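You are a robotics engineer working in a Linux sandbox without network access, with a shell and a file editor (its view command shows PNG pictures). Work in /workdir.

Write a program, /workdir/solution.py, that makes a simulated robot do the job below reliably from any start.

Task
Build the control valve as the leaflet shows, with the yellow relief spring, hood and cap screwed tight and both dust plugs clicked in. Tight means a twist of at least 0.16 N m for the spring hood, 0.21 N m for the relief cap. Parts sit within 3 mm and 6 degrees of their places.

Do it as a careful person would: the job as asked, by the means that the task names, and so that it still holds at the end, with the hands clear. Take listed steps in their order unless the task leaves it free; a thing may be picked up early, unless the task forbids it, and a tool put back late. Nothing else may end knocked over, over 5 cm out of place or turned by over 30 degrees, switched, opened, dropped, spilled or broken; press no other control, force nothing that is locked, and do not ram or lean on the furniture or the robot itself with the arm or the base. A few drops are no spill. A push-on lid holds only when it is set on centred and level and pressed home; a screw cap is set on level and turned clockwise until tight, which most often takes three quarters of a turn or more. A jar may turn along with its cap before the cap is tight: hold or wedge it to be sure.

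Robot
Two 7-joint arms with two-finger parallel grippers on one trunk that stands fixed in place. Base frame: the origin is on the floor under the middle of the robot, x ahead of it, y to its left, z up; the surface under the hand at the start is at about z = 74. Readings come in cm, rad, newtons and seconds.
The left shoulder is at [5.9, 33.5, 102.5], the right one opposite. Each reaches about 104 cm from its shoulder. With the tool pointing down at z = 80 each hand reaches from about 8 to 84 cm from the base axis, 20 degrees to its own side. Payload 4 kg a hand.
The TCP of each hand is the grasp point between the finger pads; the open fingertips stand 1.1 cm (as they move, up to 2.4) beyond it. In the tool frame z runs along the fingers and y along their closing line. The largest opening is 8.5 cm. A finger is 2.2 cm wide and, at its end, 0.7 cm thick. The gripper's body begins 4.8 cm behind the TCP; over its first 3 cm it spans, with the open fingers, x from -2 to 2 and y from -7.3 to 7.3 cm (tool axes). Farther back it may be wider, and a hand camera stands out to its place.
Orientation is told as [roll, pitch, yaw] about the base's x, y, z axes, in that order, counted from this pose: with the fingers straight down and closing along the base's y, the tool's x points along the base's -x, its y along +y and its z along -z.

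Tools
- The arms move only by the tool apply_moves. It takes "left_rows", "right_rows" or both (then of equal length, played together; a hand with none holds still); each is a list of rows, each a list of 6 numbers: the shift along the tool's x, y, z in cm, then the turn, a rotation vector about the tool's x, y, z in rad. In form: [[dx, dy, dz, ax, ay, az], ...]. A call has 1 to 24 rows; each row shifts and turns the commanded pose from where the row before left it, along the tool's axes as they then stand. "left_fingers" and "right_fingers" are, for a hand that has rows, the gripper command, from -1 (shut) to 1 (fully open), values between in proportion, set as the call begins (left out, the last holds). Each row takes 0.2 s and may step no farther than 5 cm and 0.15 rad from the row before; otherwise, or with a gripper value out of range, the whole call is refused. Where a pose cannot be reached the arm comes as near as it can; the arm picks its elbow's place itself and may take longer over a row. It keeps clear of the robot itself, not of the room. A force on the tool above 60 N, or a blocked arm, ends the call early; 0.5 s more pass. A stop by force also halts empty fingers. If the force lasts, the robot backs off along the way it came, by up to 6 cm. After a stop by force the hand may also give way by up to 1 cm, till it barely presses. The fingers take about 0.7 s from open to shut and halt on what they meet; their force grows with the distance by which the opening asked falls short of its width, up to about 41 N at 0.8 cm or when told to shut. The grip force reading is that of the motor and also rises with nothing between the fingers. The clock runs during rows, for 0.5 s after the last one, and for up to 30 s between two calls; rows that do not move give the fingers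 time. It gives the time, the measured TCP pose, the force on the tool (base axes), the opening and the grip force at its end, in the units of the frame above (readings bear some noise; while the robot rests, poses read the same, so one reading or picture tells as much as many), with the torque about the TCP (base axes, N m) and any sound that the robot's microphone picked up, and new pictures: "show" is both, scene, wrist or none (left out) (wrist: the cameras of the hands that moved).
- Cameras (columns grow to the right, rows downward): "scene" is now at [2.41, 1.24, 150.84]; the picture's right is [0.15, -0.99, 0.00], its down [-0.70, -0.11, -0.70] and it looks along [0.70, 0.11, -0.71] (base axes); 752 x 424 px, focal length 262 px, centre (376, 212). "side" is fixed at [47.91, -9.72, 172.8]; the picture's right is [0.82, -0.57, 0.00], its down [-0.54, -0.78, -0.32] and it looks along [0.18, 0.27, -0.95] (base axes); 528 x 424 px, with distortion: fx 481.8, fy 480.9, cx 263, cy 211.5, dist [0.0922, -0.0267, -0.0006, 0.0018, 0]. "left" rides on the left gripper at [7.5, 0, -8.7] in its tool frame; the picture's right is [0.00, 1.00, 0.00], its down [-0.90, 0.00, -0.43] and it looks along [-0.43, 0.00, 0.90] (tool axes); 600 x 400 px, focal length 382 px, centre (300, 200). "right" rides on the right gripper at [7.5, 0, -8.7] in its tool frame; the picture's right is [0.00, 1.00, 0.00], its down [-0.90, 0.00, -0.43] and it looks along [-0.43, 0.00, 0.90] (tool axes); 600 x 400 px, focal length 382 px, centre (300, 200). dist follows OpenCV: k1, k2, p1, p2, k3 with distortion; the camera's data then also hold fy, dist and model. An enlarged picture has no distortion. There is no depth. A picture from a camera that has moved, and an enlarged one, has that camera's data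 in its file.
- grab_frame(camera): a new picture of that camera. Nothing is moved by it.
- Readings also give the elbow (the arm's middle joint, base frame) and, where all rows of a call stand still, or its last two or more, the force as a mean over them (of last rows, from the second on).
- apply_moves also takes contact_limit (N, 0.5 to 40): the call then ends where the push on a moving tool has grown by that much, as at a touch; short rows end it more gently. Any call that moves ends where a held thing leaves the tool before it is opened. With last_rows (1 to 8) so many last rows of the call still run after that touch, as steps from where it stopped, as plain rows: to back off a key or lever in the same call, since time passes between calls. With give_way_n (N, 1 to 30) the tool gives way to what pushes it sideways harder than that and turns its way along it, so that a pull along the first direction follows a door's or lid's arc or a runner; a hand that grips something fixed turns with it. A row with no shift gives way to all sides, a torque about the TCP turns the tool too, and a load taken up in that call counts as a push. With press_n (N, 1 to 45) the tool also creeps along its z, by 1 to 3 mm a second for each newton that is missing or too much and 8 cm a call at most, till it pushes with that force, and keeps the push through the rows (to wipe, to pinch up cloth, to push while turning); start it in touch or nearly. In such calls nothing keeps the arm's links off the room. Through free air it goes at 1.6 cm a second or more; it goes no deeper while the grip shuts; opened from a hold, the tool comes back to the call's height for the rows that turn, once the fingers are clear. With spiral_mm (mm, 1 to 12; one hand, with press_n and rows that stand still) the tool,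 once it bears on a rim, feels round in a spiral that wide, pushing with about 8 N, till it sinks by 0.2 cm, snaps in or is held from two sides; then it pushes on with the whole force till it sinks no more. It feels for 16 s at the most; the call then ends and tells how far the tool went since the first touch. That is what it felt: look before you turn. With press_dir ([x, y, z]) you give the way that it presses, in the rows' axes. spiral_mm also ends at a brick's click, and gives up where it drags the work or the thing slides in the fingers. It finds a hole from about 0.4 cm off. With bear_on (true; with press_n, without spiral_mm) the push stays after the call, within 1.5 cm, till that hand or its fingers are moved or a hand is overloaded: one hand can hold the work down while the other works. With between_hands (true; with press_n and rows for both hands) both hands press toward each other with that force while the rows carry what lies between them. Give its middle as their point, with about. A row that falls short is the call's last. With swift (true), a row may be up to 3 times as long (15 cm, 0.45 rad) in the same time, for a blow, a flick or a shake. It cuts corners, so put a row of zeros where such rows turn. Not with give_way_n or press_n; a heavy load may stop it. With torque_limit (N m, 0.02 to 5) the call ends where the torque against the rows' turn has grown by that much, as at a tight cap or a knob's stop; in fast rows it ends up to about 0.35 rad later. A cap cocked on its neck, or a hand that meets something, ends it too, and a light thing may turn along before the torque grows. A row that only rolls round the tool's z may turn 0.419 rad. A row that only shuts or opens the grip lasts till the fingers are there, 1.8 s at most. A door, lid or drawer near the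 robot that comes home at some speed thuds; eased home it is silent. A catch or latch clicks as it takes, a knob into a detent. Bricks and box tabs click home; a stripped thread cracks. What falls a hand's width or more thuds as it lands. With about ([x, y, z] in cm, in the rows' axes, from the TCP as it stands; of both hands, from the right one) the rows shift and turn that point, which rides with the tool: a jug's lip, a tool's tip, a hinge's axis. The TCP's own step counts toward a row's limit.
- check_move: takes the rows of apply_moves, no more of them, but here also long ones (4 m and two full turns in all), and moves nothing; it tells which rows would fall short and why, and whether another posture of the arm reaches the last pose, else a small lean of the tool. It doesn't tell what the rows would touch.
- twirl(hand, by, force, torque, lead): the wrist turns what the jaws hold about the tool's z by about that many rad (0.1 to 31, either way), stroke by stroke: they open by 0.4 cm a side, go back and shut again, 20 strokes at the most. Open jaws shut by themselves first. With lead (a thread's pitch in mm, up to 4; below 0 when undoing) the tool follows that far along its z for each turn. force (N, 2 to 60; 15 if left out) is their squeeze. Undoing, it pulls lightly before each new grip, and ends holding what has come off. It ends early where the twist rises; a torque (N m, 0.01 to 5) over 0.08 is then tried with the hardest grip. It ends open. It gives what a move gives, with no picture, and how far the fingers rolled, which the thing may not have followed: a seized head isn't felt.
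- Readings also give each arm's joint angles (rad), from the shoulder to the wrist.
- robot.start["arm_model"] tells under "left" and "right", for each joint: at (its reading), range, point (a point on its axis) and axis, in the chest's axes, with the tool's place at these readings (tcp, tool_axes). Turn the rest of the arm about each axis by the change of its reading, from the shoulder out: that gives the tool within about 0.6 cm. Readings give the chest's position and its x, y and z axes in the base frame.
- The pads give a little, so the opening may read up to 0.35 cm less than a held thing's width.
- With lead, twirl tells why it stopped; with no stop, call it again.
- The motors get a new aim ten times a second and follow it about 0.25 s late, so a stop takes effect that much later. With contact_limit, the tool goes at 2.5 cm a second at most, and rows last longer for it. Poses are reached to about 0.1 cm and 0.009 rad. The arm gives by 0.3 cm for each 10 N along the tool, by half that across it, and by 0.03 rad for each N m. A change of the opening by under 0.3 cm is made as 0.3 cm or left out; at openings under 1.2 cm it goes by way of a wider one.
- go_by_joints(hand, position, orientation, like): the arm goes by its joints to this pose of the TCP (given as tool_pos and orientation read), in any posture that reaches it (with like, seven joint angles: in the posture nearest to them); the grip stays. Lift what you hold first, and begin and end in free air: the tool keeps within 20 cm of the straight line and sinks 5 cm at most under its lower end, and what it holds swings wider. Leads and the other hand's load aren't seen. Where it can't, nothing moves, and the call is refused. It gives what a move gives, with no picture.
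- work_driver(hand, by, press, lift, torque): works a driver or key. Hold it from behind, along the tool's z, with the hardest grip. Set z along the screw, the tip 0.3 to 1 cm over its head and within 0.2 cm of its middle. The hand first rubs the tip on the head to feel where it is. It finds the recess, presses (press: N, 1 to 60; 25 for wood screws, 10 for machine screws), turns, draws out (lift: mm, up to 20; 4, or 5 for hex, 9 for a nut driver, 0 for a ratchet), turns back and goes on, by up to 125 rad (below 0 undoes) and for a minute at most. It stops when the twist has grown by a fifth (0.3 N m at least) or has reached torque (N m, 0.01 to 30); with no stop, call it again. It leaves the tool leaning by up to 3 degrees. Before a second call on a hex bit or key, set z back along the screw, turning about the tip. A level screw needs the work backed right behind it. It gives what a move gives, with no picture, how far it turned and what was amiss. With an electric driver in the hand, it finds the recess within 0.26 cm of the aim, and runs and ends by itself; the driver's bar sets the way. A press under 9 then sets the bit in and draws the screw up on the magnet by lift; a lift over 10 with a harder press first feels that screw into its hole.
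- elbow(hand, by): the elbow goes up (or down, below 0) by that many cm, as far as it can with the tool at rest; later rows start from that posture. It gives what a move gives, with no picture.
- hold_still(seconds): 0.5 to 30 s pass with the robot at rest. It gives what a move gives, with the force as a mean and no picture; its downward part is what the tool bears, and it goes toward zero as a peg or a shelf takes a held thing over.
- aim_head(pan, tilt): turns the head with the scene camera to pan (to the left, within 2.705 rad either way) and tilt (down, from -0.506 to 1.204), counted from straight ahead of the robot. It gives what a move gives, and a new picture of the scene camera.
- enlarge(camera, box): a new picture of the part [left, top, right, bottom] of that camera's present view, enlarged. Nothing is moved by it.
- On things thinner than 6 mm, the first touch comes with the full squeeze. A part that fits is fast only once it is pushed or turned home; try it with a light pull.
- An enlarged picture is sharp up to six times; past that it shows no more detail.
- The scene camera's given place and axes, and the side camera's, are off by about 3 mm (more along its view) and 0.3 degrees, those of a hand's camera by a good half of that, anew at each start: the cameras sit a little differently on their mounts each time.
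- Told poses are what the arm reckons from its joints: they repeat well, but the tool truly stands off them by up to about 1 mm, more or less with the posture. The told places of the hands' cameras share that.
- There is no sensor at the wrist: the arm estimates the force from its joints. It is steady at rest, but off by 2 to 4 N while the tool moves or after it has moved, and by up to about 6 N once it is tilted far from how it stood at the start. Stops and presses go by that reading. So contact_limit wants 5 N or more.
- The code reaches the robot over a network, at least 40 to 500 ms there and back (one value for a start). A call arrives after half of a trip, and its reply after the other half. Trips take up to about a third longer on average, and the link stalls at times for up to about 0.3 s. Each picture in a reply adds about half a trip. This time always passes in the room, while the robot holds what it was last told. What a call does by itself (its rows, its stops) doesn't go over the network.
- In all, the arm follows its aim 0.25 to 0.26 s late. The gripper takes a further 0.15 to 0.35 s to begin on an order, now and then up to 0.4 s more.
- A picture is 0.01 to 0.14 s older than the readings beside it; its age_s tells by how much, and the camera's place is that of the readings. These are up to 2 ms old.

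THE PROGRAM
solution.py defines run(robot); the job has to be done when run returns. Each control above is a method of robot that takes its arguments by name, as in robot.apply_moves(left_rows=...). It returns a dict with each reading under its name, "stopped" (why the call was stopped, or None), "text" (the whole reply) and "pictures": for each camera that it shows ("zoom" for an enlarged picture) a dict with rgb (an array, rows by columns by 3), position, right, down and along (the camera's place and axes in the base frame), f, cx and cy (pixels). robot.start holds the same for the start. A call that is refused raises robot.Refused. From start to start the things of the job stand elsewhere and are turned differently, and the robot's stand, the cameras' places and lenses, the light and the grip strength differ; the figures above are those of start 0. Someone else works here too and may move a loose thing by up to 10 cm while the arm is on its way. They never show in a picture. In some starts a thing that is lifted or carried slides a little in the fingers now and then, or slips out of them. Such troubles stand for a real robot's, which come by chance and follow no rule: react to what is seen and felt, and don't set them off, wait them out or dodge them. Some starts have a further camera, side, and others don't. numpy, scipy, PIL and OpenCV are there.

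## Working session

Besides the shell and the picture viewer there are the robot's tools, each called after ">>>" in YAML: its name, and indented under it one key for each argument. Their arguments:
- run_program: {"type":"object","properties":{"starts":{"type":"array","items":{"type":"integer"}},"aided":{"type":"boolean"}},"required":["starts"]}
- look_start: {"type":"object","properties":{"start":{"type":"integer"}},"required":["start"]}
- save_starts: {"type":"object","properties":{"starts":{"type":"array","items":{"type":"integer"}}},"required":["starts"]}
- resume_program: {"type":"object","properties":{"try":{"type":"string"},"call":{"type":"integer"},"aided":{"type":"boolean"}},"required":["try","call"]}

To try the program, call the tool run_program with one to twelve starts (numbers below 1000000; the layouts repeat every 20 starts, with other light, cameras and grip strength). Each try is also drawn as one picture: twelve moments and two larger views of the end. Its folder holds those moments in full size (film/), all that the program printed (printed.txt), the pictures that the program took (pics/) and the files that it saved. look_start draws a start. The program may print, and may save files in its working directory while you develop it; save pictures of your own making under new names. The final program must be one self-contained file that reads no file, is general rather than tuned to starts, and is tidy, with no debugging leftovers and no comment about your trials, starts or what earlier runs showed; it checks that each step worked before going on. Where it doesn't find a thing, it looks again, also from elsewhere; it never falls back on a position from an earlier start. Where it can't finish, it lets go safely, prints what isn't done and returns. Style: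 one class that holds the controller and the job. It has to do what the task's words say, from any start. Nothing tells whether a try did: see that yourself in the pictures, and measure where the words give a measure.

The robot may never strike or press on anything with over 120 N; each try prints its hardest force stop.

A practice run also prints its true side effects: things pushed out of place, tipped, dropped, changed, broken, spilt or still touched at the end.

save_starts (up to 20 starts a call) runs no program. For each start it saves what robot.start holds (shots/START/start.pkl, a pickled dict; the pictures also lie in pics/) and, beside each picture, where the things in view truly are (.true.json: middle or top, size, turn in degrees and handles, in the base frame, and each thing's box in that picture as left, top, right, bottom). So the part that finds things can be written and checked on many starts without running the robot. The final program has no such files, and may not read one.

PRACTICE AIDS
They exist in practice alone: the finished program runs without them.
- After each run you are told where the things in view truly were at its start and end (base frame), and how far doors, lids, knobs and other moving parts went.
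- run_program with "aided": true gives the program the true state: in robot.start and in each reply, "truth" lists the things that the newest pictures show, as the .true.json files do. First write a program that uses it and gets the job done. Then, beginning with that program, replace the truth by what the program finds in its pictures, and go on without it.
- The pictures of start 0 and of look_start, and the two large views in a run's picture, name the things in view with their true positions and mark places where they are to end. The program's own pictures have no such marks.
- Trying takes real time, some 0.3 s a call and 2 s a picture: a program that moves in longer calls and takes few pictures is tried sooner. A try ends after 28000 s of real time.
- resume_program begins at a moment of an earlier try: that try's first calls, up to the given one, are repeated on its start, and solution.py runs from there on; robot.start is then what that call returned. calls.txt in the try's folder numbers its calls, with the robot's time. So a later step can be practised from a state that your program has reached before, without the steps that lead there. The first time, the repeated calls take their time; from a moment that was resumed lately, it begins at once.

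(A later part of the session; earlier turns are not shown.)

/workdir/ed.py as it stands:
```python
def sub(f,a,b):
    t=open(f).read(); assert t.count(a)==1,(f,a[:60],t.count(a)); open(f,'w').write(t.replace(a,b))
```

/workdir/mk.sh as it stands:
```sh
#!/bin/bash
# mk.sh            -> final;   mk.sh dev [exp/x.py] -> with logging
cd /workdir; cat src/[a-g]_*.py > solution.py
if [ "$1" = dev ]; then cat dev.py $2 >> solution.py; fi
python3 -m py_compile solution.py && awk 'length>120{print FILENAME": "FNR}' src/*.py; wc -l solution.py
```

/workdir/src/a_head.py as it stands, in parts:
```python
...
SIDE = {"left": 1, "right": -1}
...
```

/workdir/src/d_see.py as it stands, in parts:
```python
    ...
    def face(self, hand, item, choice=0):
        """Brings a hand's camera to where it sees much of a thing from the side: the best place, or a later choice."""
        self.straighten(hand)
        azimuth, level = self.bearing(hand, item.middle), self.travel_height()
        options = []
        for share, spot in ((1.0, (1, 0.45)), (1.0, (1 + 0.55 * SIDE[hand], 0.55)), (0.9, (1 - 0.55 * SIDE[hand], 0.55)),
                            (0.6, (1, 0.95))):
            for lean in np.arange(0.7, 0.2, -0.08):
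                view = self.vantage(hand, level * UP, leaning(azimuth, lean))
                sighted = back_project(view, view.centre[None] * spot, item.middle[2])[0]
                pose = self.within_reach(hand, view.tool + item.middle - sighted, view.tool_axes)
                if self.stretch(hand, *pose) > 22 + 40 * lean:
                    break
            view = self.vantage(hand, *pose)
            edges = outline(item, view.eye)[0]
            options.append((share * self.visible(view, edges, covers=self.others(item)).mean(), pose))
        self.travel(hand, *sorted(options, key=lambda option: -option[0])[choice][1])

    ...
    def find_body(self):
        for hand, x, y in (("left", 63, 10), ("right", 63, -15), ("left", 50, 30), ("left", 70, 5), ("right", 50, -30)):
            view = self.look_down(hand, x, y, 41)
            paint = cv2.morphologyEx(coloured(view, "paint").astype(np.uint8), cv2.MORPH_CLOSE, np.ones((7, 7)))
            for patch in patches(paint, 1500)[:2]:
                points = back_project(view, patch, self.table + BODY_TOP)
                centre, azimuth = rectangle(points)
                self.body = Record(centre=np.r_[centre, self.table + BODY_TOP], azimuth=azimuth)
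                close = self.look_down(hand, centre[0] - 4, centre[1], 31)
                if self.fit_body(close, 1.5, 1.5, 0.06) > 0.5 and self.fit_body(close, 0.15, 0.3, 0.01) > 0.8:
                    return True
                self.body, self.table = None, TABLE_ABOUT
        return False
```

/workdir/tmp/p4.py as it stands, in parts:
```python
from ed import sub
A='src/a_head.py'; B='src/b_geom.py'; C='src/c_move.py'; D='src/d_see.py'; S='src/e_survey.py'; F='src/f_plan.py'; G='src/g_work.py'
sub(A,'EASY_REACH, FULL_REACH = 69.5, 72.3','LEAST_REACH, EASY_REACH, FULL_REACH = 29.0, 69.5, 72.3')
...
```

```bash
cd /workdir && cat src/f_plan.py src/g_work.py
```

```text
    # ------------------------------------------------------------------ planning

    def bearing(self, hand, point):
        return np.arctan2(*(point - self.shoulder[hand])[1::-1])

    def obstacles(self, hand, but=None):
        """All that a hand has to keep off but for one part: table, other hand, the body's unions and what stands."""
        centre, azimuth = self.body.centre, self.body.azimuth
        blocks = [post(centre, 200, self.table), post(self.home(HANDS[hand == "left"])[0], 12, 200),
                  block(centre, azimuth, (1.4, PLATE_HALF[1]), self.table + 3.2)]
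        blocks += [post(self.seat(name) - 3.2 * heading(azimuth), 1.5, self.table + 5.5) for name in NECKS]
        blocks += [bounds(item) for item in self.others(but)]
        return np.array(blocks + self.bearers() + self.leaflet + self.pegs)

    def awkwardness(self, hand, hold, item, obstacles, level):
        """The cost of having the hand at a part, and of going straight up from there to a level."""
        place, axes = carrying(hold, item)
        twist = item.azimuth - self.bearing(hand, item.foot)
        least, stretch = sorted(self.stretch(hand, np.r_[place[:2], z], axes) for z in (place[2], level))
        if least < LEAST_REACH or stretch > FULL_REACH or abs(twist) > MOST_TWIST:
            return np.inf
        rooms = clearances(place + hand_points(item.form.width + GAP) @ axes.T, obstacles)
        if rooms.min(initial=1) < 0.05:
            return np.inf
        return 3 * ((1.6 - rooms).clip(0) ** 2).sum() + 0.4 * max(stretch - EASY_REACH, 0) ** 2 + 0.5 * twist ** 2

    def deepest(self, hold, step):
        """How low a held part can be brought before the fingertips would meet the body or its neck."""
        form, neck = PARTS[step.name], NECKS.get(step.seat)
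        floor = neck.height if neck and form.width < 2 * neck.radius else 0.0
        return max(step.rest, floor + 0.15 - lowest_corner(*carrying(hold, thing(step.name, 0 * UP)), form.width))

    def way_in(self, hand, hold, step, obstacles):
        """The best way to have a held part in its seat, as (cost, part); a screw is then half way through a stroke."""
        if not LEANS[0] - 0.15 < hold.pitch < LEANS[-1] + 0.15:
            return np.inf, None
        depth, level = self.deepest(hold, step), self.travel_height(hold)
        goals = [self.in_place(step, depth, azimuth) for azimuth in AZIMUTHS]
        costs = np.array([self.awkwardness(hand, hold, goal, obstacles, level) for goal in goals])
        half = round(STROKE / 2 / (AZIMUTHS[1] - AZIMUTHS[0])) if step.kind == "screw" else 0
        costs = np.lib.stride_tricks.sliding_window_view(costs, 2 * half + 1).max(axis=1)
        return costs.min() + 6 * (hold.pitch - 0.3) ** 2, goals[costs.argmin() + half]

    def way_out(self, hand, hold, obstacles):
        """The best way to have a held part on free table, upright or else its top toward the robot: (cost, part)."""
        level = self.travel_height(hold)
        spots = self.body.centre + [[x, y, -BODY_TOP] for x in (-15, -21) for y in (0, -7, 7, -14, 14)]
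        spot = spots[beside(spots, obstacles[1:]).min(axis=1).clip(max=10).argmax()]
        options = [(np.inf, None)]
        for tilt in (0.0,) + tuple(side * tilt for tilt in PARTS[hold.name].tilts[:1] for side in (1, -1)):
            lean = wrapped(hold.pitch - tilt)
            for azimuth in AZIMUTHS[::2] if ODD_LEANS[0] - 0.1 < lean < ODD_LEANS[-1] + 0.1 else ():
                goal = resting(hold.name, spot, azimuth, tilt)
                place, axes = carrying(hold, goal)
                short = max(self.table + 0.1 - (place + hand_points(goal.form.width) @ axes.T)[:, 2].min(), 0)
                cost = self.awkwardness(hand, hold, moved(goal, short * UP), obstacles, level)
                options.append((cost + 20 * short + lies(tilt) * (60 + 10 * goal.axes[0, 2]), goal))
        return min(options, key=lambda option: option[0])

    def plan(self, item, step=None):
        """The best way to take a part and bring it to its step's seat, or without a step to free table."""
        ground = self.on_ground(item.middle[None])[0, 2]
        best = None
        for hand in HANDS:
            obstacles = self.obstacles(hand, item)
            for lean in LEANS if step else ODD_LEANS + LEANS[:3]:
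                takes = {}
                for aspect in aspects(item):
                    hold = grasp(aspect, ground, lean)
                    cost = self.awkwardness(hand, hold, aspect, obstacles, self.travel_height(hold))
                    if cost < takes.get(aspect.tilt, (np.inf,))[0]:
                        takes[aspect.tilt] = cost, aspect, hold
                for cost, aspect, hold in takes.values():
                    more, goal = (self.way_in(hand, hold, step, obstacles) if step
                                  else self.way_out(hand, hold, obstacles))
                    cost += more + (0 if step else 3 * (lean - 0.3) ** 2)
                    if cost < (best.cost if best else np.inf):
                        best = Record(cost=cost, hand=hand, hold=hold, aspect=aspect, goal=goal)
        return best

    # ------------------------------------------------------------------ taking and putting

    def holds(self, hand):
        """Whether the fingers still have their part."""
        if self.hold and not -0.3 < self.opening(hand) - PARTS[self.hold.name].width < 0.6:
            self.hold = None
        return self.hold is not None

    def let_go(self, hand, name):
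        self.fingers(hand, PARTS[name].width + GAP)
        self.aim[hand], self.hold = self.pose(hand), None

    def pick(self, item, plan):
        """Takes a part as planned and lifts it off its place.  Whether that worked."""
        hand, hold, aspect, width = plan.hand, plan.hold, plan.aspect, item.form.width
        place, axes = carrying(hold, aspect)
        over = (top_of(item) + 1.5 - lowest_corner(place, axes, width)) * UP
        self.fingers(hand, width + GAP)
        if not self.travel(hand, place + over, axes):
            return False
        if attitude(axes)[1] > 0:
            if self.fit_resting(self.look(hand, item), item, 0.8) < SEEN and not item.doubted:
                item.doubted = True
                return False
            aspect = min(aspects(item), key=lambda other: abs(wrapped(other.azimuth - aspect.azimuth))
                         + abs(other.tilt - aspect.tilt))
            place, axes = carrying(hold, aspect)
        self.follow(hand, [(place + over, axes)])
        if not any(self.follow(hand, [(place + 0.4 * UP, axes)], step=0.4, contact_limit=limit) for limit in (8, 8)):
            return False
        self.settle(hand, place + 0.2 * hold.grounded * UP, axes, 0.08)
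        if hold.grounded:
            self.shift(hand, -0.7 * UP, step=0.08, contact_limit=5)
            self.shift(hand, 0.3 * UP, rest=2)
        place, axes = self.pose(hand)
        self.fingers(hand, 0)
        self.hold = Record(name=item.name, foot=axes.T @ (aspect.foot - place) * [1, 0, 1], pitch=hold.pitch)
        if self.holds(hand):
            lifted = self.shift(hand, 2.2 * UP, step=0.5, contact_limit=25)
            if lifted or not self.holds(hand):
                self.loose = [other for other in self.loose if other is not item]
            if lifted and self.holds(hand):
                return True
        self.let_go(hand, item.name)
        return False

    def check_hold(self, hand):
        """Looks whether the held part has slid in the fingers.  Whether it is still there."""
        if self.holds(hand) and self.hold.name in SLIDE_SEEN_FROM:
            before = carried(self.hold, *self.pose(hand))
            hold, likeness = self.fit_held(self.look(hand, before), self.hold)
            slid = np.linalg.norm(carried(hold, *self.pose(hand)).foot - before.foot)
            if likeness > SEEN and slid > SLIDE_SEEN_FROM[hold.name]:
                self.hold = hold
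        return self.holds(hand)

    def set_down(self, hand):
        """Puts the held part on free table."""
        name, goal = self.hold.name, self.way_out(hand, self.hold, self.obstacles(hand))[1]
        if goal:
            self.travel(hand, *carrying(self.hold, moved(goal, 2.5 * UP)))
            if self.check_hold(hand):
                place, axes = carrying(self.hold, goal)
                self.follow(hand, [(place + 1.2 * UP, axes)])
                self.follow(hand, [(place - 0.6 * UP, axes)], step=0.1, contact_limit=5)
                self.loose.append(goal)
        self.let_go(hand, name)

    def set_out(self, item):
        """Brings a part to free table, where it is easy to take; if it is hemmed in, a neighbour instead."""
        for other in sorted(self.loose, key=lambda other: np.linalg.norm(other.middle - item.middle))[:3]:
            plan = other.name != SPARE and self.plan(other)
            if plan:
                if self.pick(other, plan):
                    self.set_down(plan.hand)
                return

    # ------------------------------------------------------------------ fitting

    def height_held(self, hand, step):
        return (carried(self.hold, *self.pose(hand)).foot - self.seat(step.seat))[2]

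    def lower(self, hand, step, goal):
        """Lowers the held part into its seat, feeling for the way in where needed.  Whether it went down."""
        depth = self.deepest(self.hold, step)
        place, axes = carrying(self.hold, goal)
        self.settle(hand, place + (step.entry + 0.4) * UP, axes)
        for limit in (8, 14):
            self.follow(hand, [(place + (depth - 0.05) * UP, axes)], step=0.3, contact_limit=limit, rest=1)
            if not (self.holds(hand) and depth + SLACK[step.kind] < self.height_held(hand, step) < step.entry - 0.2):
                break
        if self.holds(hand) and (step.kind != "set" or self.height_held(hand, step) > depth + SLACK["set"]):
            self.press(hand, FEELING_FORCE[step.kind], spiral_mm=4)
        return self.holds(hand) and self.height_held(hand, step) < depth + SLACK[step.kind]

    def insert(self, hand, step, azimuth):
        """Brings the held part to its seat and puts it in, screwed tight if it has a thread.  Whether it stays."""
        place, axes = carrying(self.hold, moved(self.in_place(step, 0.0, azimuth), -3.5 * heading(azimuth)))
        self.travel(hand, np.r_[place[:2], self.travel_height(self.hold)], axes)
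        if not self.holds(hand):
            return False
        view = self.look(hand)
        self.fit_body(view, 0.3, covers=[carried(self.hold, view.tool, view.tool_axes)])
        self.travel(hand, *carrying(self.hold, self.in_place(step, step.entry + 1.0, azimuth)))
        for offset in (0.0, 0.3, -0.3):
            if not self.check_hold(hand):
                return False
            goal = moved(self.in_place(step, 0.0, azimuth), offset * heading(azimuth))
            if self.lower(hand, step, goal) and (step.kind != "screw" or self.screw(hand, step)):
                return True
            if self.holds(hand):
                self.shift(hand, (step.entry + 1.0 - self.height_held(hand, step)) * UP, step=0.5, rest=2)
            if self.holds(hand) and self.height_held(hand, step) < step.entry:
                return True
        return False

    def wind(self, hand, step, middle, by, pressing=False):
        """Turns what sits on a neck clockwise by about an angle, in strokes about an azimuth.

        Returns how far it went, and whether it stalled.
        """
        seat, sense, gone, stalls, free = self.seat(step.seat), np.sign(by), 0.0, 0, True
        while abs(gone) < abs(by) and stalls < 2:
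            start, end = attitude(self.pose(hand)[1])[0], middle - sense * STROKE / 2
            again = start + sense * STROKE * (sense * (start - end) < 0.2)
            if again != start or not free:
                self.fingers(hand, PARTS[step.name].width + GAP)
                self.aim[hand] = self.pose(hand)
                self.follow(hand, [carrying(self.hold, self.in_place(step, step.rest - LEAD * gone, azimuth))
                                   for azimuth in np.linspace(start, again, 5)[1:]], swing=0.14, rest=1)
                self.fingers(hand, 0)
            place, axes = self.aim[hand]
            poses = [(seat + turn(-angle * UP) @ (place - seat) - LEAD * angle * UP, turn(-angle * UP) @ axes)
                     for angle in np.linspace(0, again - end, 25)[1:]]
            push = dict(press_n=5, press_dir=(axes.T @ -UP).tolist()) if pressing else {}
            free = self.follow(hand, poses, torque_limit=TIGHT, **push)
            went = again - attitude(self.pose(hand)[1])[0]
            gone, stalls = gone + went, stalls + 1 if abs(went) < 0.08 else 0
            if not self.holds(hand):
                break
        return gone, stalls == 2

    def screw(self, hand, step):
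        """Screws the held part tight.  False if it misses the thread, or jams and has been undone again."""
        middle = attitude(self.pose(hand)[1])[0]
        gone, stalled = self.wind(hand, step, middle, 2.5, pressing=True)
        if not stalled and self.holds(hand):
            self.shift(hand, 2.0 * UP, step=0.15, contact_limit=8)
            if not self.holds(hand) or self.height_held(hand, step) > step.rest + 0.8:
                return False
            more, stalled = self.wind(hand, step, middle, 1.3 * (step.rest - step.home) / LEAD)
            gone += more
        if stalled and gone > 0.6 * (step.rest - step.home) / LEAD:
            return True
        if self.holds(hand):
            self.wind(hand, step, middle, -gone - 1.0)
        return False

    def click(self, hand, step):
        """Presses a plug home with the shut fingertips."""
        self.shift(hand, 3.0 * UP)
        self.fingers(hand, 0)
        axes = self.aim[hand][1]
        place = self.seat(step.seat) + (step.rest + PARTS[step.name].height) * UP - axes @ [-1.0, 0, fingertip(0)]
        self.follow(hand, [(place + 2.0 * UP, axes), (place + 0.4 * UP, axes)], rest=1)
        self.press(hand, 45, rows=16)

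    def sighted(self, hand, step):
        """The part that was fitted last as it truly stands on its seat, or None if it isn't seen there."""
        body, last = self.body, self.fitted[-1]
        for choice in range(3):
            self.face(hand, last, choice)
            view = self.look(hand, last, self.in_place(step, step.entry), margin=1.5)
            self.fit_body(view, 0.3)
            covers, across, found = self.others(last), view.axes[:, 0], []
            for height in np.arange(step.home, step.entry + 0.4, 0.4):
                item = self.in_place(step, height, last.azimuth)
                edges = self.shown(view, outline(item, view.eye), covers)
                rise, shift = match(view, edges, [UP, across], [0.3, 0.1])
                likeness = self.likeness(view, moved(item, rise * UP + shift * across), covers)
                found.append((likeness + 0.1 * (height + rise < step.home + TOO_HIGH), height + rise))
            self.body = body
            likeness, height = max(found)
            if likeness > SEEN:
                return self.in_place(step, height, last.azimuth)
        return None

    def fit(self, plan, step):
        """Puts the held part in its place and looks whether it sits there."""
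        hand = plan.hand
        inserted = self.insert(hand, step, plan.goal.azimuth)
        if not inserted and self.holds(hand):
            self.set_down(hand)
            return False
        self.let_go(hand, step.name)
        self.fitted.append(self.in_place(step, step.home, attitude(self.aim[hand][1])[0]))
        if inserted and step.kind == "click":
            self.click(hand, step)
        item = self.sighted(hand, step)
        if item and (item.foot - self.fitted[-1].foot)[2] < TOO_HIGH:
            return True
        self.fitted.pop()
        self.loose += [item] if item else []
        return False

    # ------------------------------------------------------------------ the job

    def prepare(self):
        """Sets up the arms and their cameras, and finds the work."""
        for hand in HANDS:
            self.take_posture(hand)
            if not self.calibrate(hand):
                self.shift(hand, -6.0 * UP, rest=2)
                self.calibrate(hand)
        if not self.find_body():
            return False
        self.survey()
        return True

    def make_way(self):
        """Sets out the parts beside the body that the growing valve would keep the hands from."""
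        for index, step in enumerate(STEPS):
            self.fitted = [self.in_place(earlier, earlier.home) for earlier in STEPS[:index]]
            plans = [self.plan(item, step) for item in self.loose
                     if item.name == step.name and item.foot[2] < self.table + PLATE_TOP + 0.2 and step.name != "spool"]
            self.fitted = []
            if not all(plan and plan.cost < 12 for plan in plans):
                item = self.locate(step.name)
                if item:
                    self.set_out(item)

    def build(self, step):
        """Does one of the leaflet's steps, trying anew after a mishap."""
        for _ in range(10):
            item = self.locate(step.name)
            if item is None:
                break
            plan, count = self.plan(item, step), len(self.loose)
            if plan is None:
                self.set_out(item)
            elif self.pick(item, plan) and self.fit(plan, step):
                return True
            if len(self.loose) < count:
                self.survey(step.name)
        return False

    def run(self):
        try:
            if self.prepare():
                self.make_way()
                for step in STEPS:
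                    if not self.build(step):
                        break
        except self.robot.Refused as refusal:
            print("The robot refused a move:", refusal)
        if self.hold:
            self.set_down(self.working)
        self.park()
        left = [step.name for step in STEPS[len(self.fitted):]]
        print("Not fitted: " + ", ".join(left) if left else "The valve is built.")


def run(robot):
    ValveBuilder(robot).run()
```

```bash
cd /workdir && cat dev.py; cat exp/f1.py; cat ed.py
```

```text
import pickle,time,traceback
TRUE={'spool':'valve spool','collar':'spring collar','centring spring':'centring spring','hood':'spring hood','poppet':'relief poppet','yellow spring':'yellow relief spring','green spring':'green relief spring','washer':'copper washer','cap':'relief cap','red plug':'red dust plug','blue plug':'blue dust plug'}
def fmt(x):
    if isinstance(x,np.ndarray): return str(np.round(x,2).tolist()).replace(' ','')
    if isinstance(x,(float,np.floating)): return f'{x:.2f}'
    if isinstance(x,Record) and hasattr(x,'middle'): return f'<{x.name} {fmt(x.foot)} a{np.degrees(x.azimuth):.0f} t{np.degrees(x.tilt):.0f}>'
    if isinstance(x,(tuple,list)): return '('+' '.join(map(fmt,x))+')'
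    return str(x)
class Tap:
    def __init__(t,robot,dev): t.r=robot; t.d=dev; t.start=robot.start; t.Refused=robot.Refused; t.n=0
    def __getattr__(t,name):
        def f(**k):
            r=getattr(t.r,name)(**k); t.n+=1; t.d.take(r)
            extra=[l for l in r['text'].split('\n') if l.startswith(('heard','tool went')) or 'out of reach' in l]
            st=r.get('stopped') or ''
            if st or extra: t.d.say('    !',st.replace('; the commanded pose is now the measured one','')[:90],*extra,t=r.get('t'))
            return r
        return f
class Dev(ValveBuilder):
    def __init__(s,robot,path=None):
        s.n=0; s.truth={}; s.logf=open('log.txt','w'); s.t0=time.process_time(); s.lastv=None; s.step=None
        if path: s.robot=Tap(robot,s); s.readings=pickle.load(open(path,'rb')).pop('rd',{}); s.readings.update(robot.start); s.__dict__.update(pickle.load(open(path,'rb')))
        else: super().__init__(Tap(robot,s)); s.take(robot.start)
    def checkpoint(s,tag):
        pickle.dump({'rd':{k:v for k,v in s.readings.items() if k not in('pictures','truth')}}|{k:v for k,v in s.__dict__.items() if k not in('robot','logf','readings','n','t0','lastv')},open(f'cp_{tag}.pkl','wb'))
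    def say(s,*a,t=None):
        s.logf.write(f"[{t or s.readings['t']:.0f}] "+' '.join(map(fmt,a))+'\n'); s.logf.flush()
    def take(s,r):
        T=r.get('truth') or []
        if isinstance(T,dict): T=T.get('things',[])
        for t in T:
            old=s.truth.setdefault(t['name'],[]); c=np.array(t['centre'])
            if t['name']=='spring collar':
                near=sorted(old,key=lambda o:np.linalg.norm(o['centre']-c))
                if len(old)<2 and (not near or np.linalg.norm(near[0]['centre']-c)>1): old.append(t); continue
                if np.linalg.norm(near[0]['centre']-c)>1: old.append(t); del old[:-6]
                else: near[0].update(t)
                continue
            if old and np.linalg.norm(old[0]['centre']-c)>.45 and not(s.step and TRUE[s.step.name]==t['name'] and (s.hold or s.fitted and s.fitted[-1].name==s.step.name)):
                s.say('  TRUTH MOVED',t['name'],np.array(old[0]['centre']),'->',c,'tilt',t['tilt'])
            old[:]=[t]
    def err(s,item):
        ts=s.truth.get(TRUE[item.name])
        if not ts: return ''
        t=min(ts,key=lambda t:np.linalg.norm(t['centre']-item.middle))
        return f"E{fmt(turn(-attitude(s.aim[s.working or 'left'][1])[0]*UP)@(t['centre']-item.middle))} t{t['tilt']:.0f}"
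    def look(s,*a,**k):
        v=super().look(*a,**k); s.n+=1; v.n=s.n; s.lastv=v; return v
    def draw(s,v,item=None,edges=None):
        if not hasattr(v,'im'): v.im=np.ascontiguousarray(v.image.clip(0,255).astype('u1')[...,::-1])
        if item is not None: edges=s.shown(v,outline(item,v.eye),s.others(item) if item.name!=getattr(s.hold,'name','') and any(i is item for i in s.loose) else s.necks())
        if len(edges[0]):
            for u,w in project(v,edges[0]): cv2.circle(v.im,(int(round(u)),int(round(w))),0,(0,255,0) if item else (255,0,255),-1)
        cv2.imwrite(f'v{v.n:03d}.jpg',v.im,[cv2.IMWRITE_JPEG_QUALITY,93])
    def take_posture(s,h):
        s.say('POSTURE',h,np.array(s.readings[h+'_joint angles'])); super().take_posture(h)
    def calibrate(s,h):
        r=super().calibrate(h); s.say('calib',h,r,s.lens[h].shift,s.lens[h].gain); return r
    def fit_body(s,v,*a,**k):
        b=s.body.centre; r=super().fit_body(v,*a,**k); s.say('   body',f'v{v.n}',r,s.body.centre-b,s.body.centre); s.draw(v,edges=s.body_edges(v,[])); return r
    def fit_resting(s,v,item,reach):
        f=item.foot; r=super().fit_resting(v,item,reach); s.draw(v,item)
        if reach>.3 or r<.45: s.say('   rest' if reach>.3 else '   neigh',f'v{v.n}',item,r,item.foot-f,s.err(item))
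        return r
    def fit_held(s,v,hold):
        h,q=super().fit_held(v,hold); a,b=carried(hold,v.tool,v.tool_axes),carried(h,v.tool,v.tool_axes); s.draw(v,b)
        s.say('   held',f'v{v.n}',hold.name,q,turn(-a.azimuth*UP)@(b.foot-a.foot),np.degrees(b.tilt-a.tilt),'model',s.err(a),'fit',s.err(b)); return h,q
    def find(s,views,name,fallen):
        t=time.process_time(); s.best=[]; r=super().find(views,name,fallen)
        s.say('  find',name,r and s.loose[-1],r and s.err(s.loose[-1]),s.best,f'{time.process_time()-t:.0f}s'); return r
    def scan(s,views,name,tilt,rise):
        r=super().scan(views,name,tilt,rise); s.best.append(sorted([x[0] for x in r])[::-1][:2]); return r
    def survey(s,fallen=None):
        s.say('SURVEY',fallen); super().survey(fallen); s.say('  boards',[np.array(b[:3]) for b in s.boards],'leaflet',s.leaflet and np.array(s.leaflet[0][:5]))
    def pick(s,item,p):
        s.say(' pick',item,p.hand,'cost',p.cost,'pitch',p.hold.pitch,'from',p.aspect,'to',p.goal); r=super().pick(item,p); s.say(' picked',r,s.opening(p.hand),np.array(s.readings[p.hand+'_joint angles'])); return r
    def lower(s,h,step,goal):
        r=super().lower(h,step,goal); s.say(' lowered',step.name,r,s.hold and carried(s.hold,*s.pose(h)).foot-s.seat(step.seat),s.force(h)); return r
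    def press(s,h,force,**k):
        a=s.pose(h)[0]; super().press(h,force,**k); s.say('   press',force,s.pose(h)[0]-a,'tip',lowest_corner(*s.pose(h),s.opening(h))-s.body.centre[2])
    def wind(s,h,step,middle,by,**k):
        r=super().wind(h,step,middle,by,**k); s.say(' wind',step.name,by,np.degrees(r[0]),r[1],s.force(h)); return r
    def set_down(s,h):
        s.say(' SET DOWN',s.hold.name); super().set_down(h)
    def sighted(s,h,step):
        s.q=[]; r=super().sighted(h,step); s.draw(s.lastv,r or s.fitted[-1])
        s.say(' sighted',f'v{s.n}',step.name,r and (r.foot-s.fitted[-1].foot)[2],'q',max(s.q),s.err(s.fitted[-1])); return r
    def likeness(s,*a):
        q=super().likeness(*a); s.q=getattr(s,'q',[])[-60:]+[q]; return q
    def build(s,step):
        s.step=step; s.checkpoint(len(s.fitted)); s.say('== STEP',len(s.fitted),step.name,'call',s.robot.n,f'cpu {time.process_time()-s.t0:.0f}'); r=super().build(step)
        if not r: s.say('FAILED',step.name)
        return r
    def run(s):
        try: super().run()
        except Exception: s.say('CRASH',traceback.format_exc()); raise
        s.say('END',len(s.fitted))
def run(robot): Dev(robot).run()
def run(robot):
    s=Dev(robot,'/workdir/runs/016_start0/cp_8.pkl'); h='right'
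    s.call("hold_still",seconds=.5); s.aim[h]=s.pose(h); p0=s.pose(h)[0]; s.say(p0,s.force(h))
    for k in range(8):
        r=s.shift(h,.2*UP,step=.1,rest=2); s.say(k,r,s.pose(h)[0]-p0,s.force(h),s.opening(h))
        if s.force(h)[2]<-20: break
    for k in range(3):
        s.fingers(h,4.1); s.aim[h]=s.pose(h); s.follow(h,[(p0,s.aim[h][1])],rest=2); s.fingers(h,0); s.say('regrip',s.pose(h)[0]-p0,s.force(h))
        r=s.shift(h,1.5*UP,step=(.08,.15,.3)[k],contact_limit=7); s.say(k,r,s.pose(h)[0]-p0,s.force(h),s.opening(h))
    s.fingers(h,4.1)
def sub(f,a,b):
    t=open(f).read(); assert t.count(a)==1,(f,a[:60],t.count(a)); open(f,'w').write(t.replace(a,b))
```

```bash
cd /workdir && cat > tmp/p5.py <<'E'
from ed import sub
sub('src/d_see.py','''        for share, spot in ((1.0, (1, 0.45)), (1.0, (1 + 0.55 * SIDE[hand], 0.55)), (0.9, (1 - 0.55 * SIDE[hand], 0.55)),
                            (0.6, (1, 0.95))):
''','''        aside = 0.55 * SIDE[hand]
        for share, spot in ((1.0, (1, 0.45)), (1.0, (1 + aside, 0.55)), (0.9, (1 - aside, 0.55)), (0.6, (1, 0.95))):
''')
sub('src/d_see.py','''        for hand, x, y in (("left", 63, 10), ("right", 63, -15), ("left", 50, 30), ("left", 70, 5), ("right", 50, -30)):
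''','''        for hand, x, y in (("left", 63, 10), ("right", 63, -15), ("left", 50, 30), ("right", 50, -30)):
''')
E
PYTHONPATH=. python3 tmp/p5.py; ./mk.sh dev
```

```text
1411 solution.py
```

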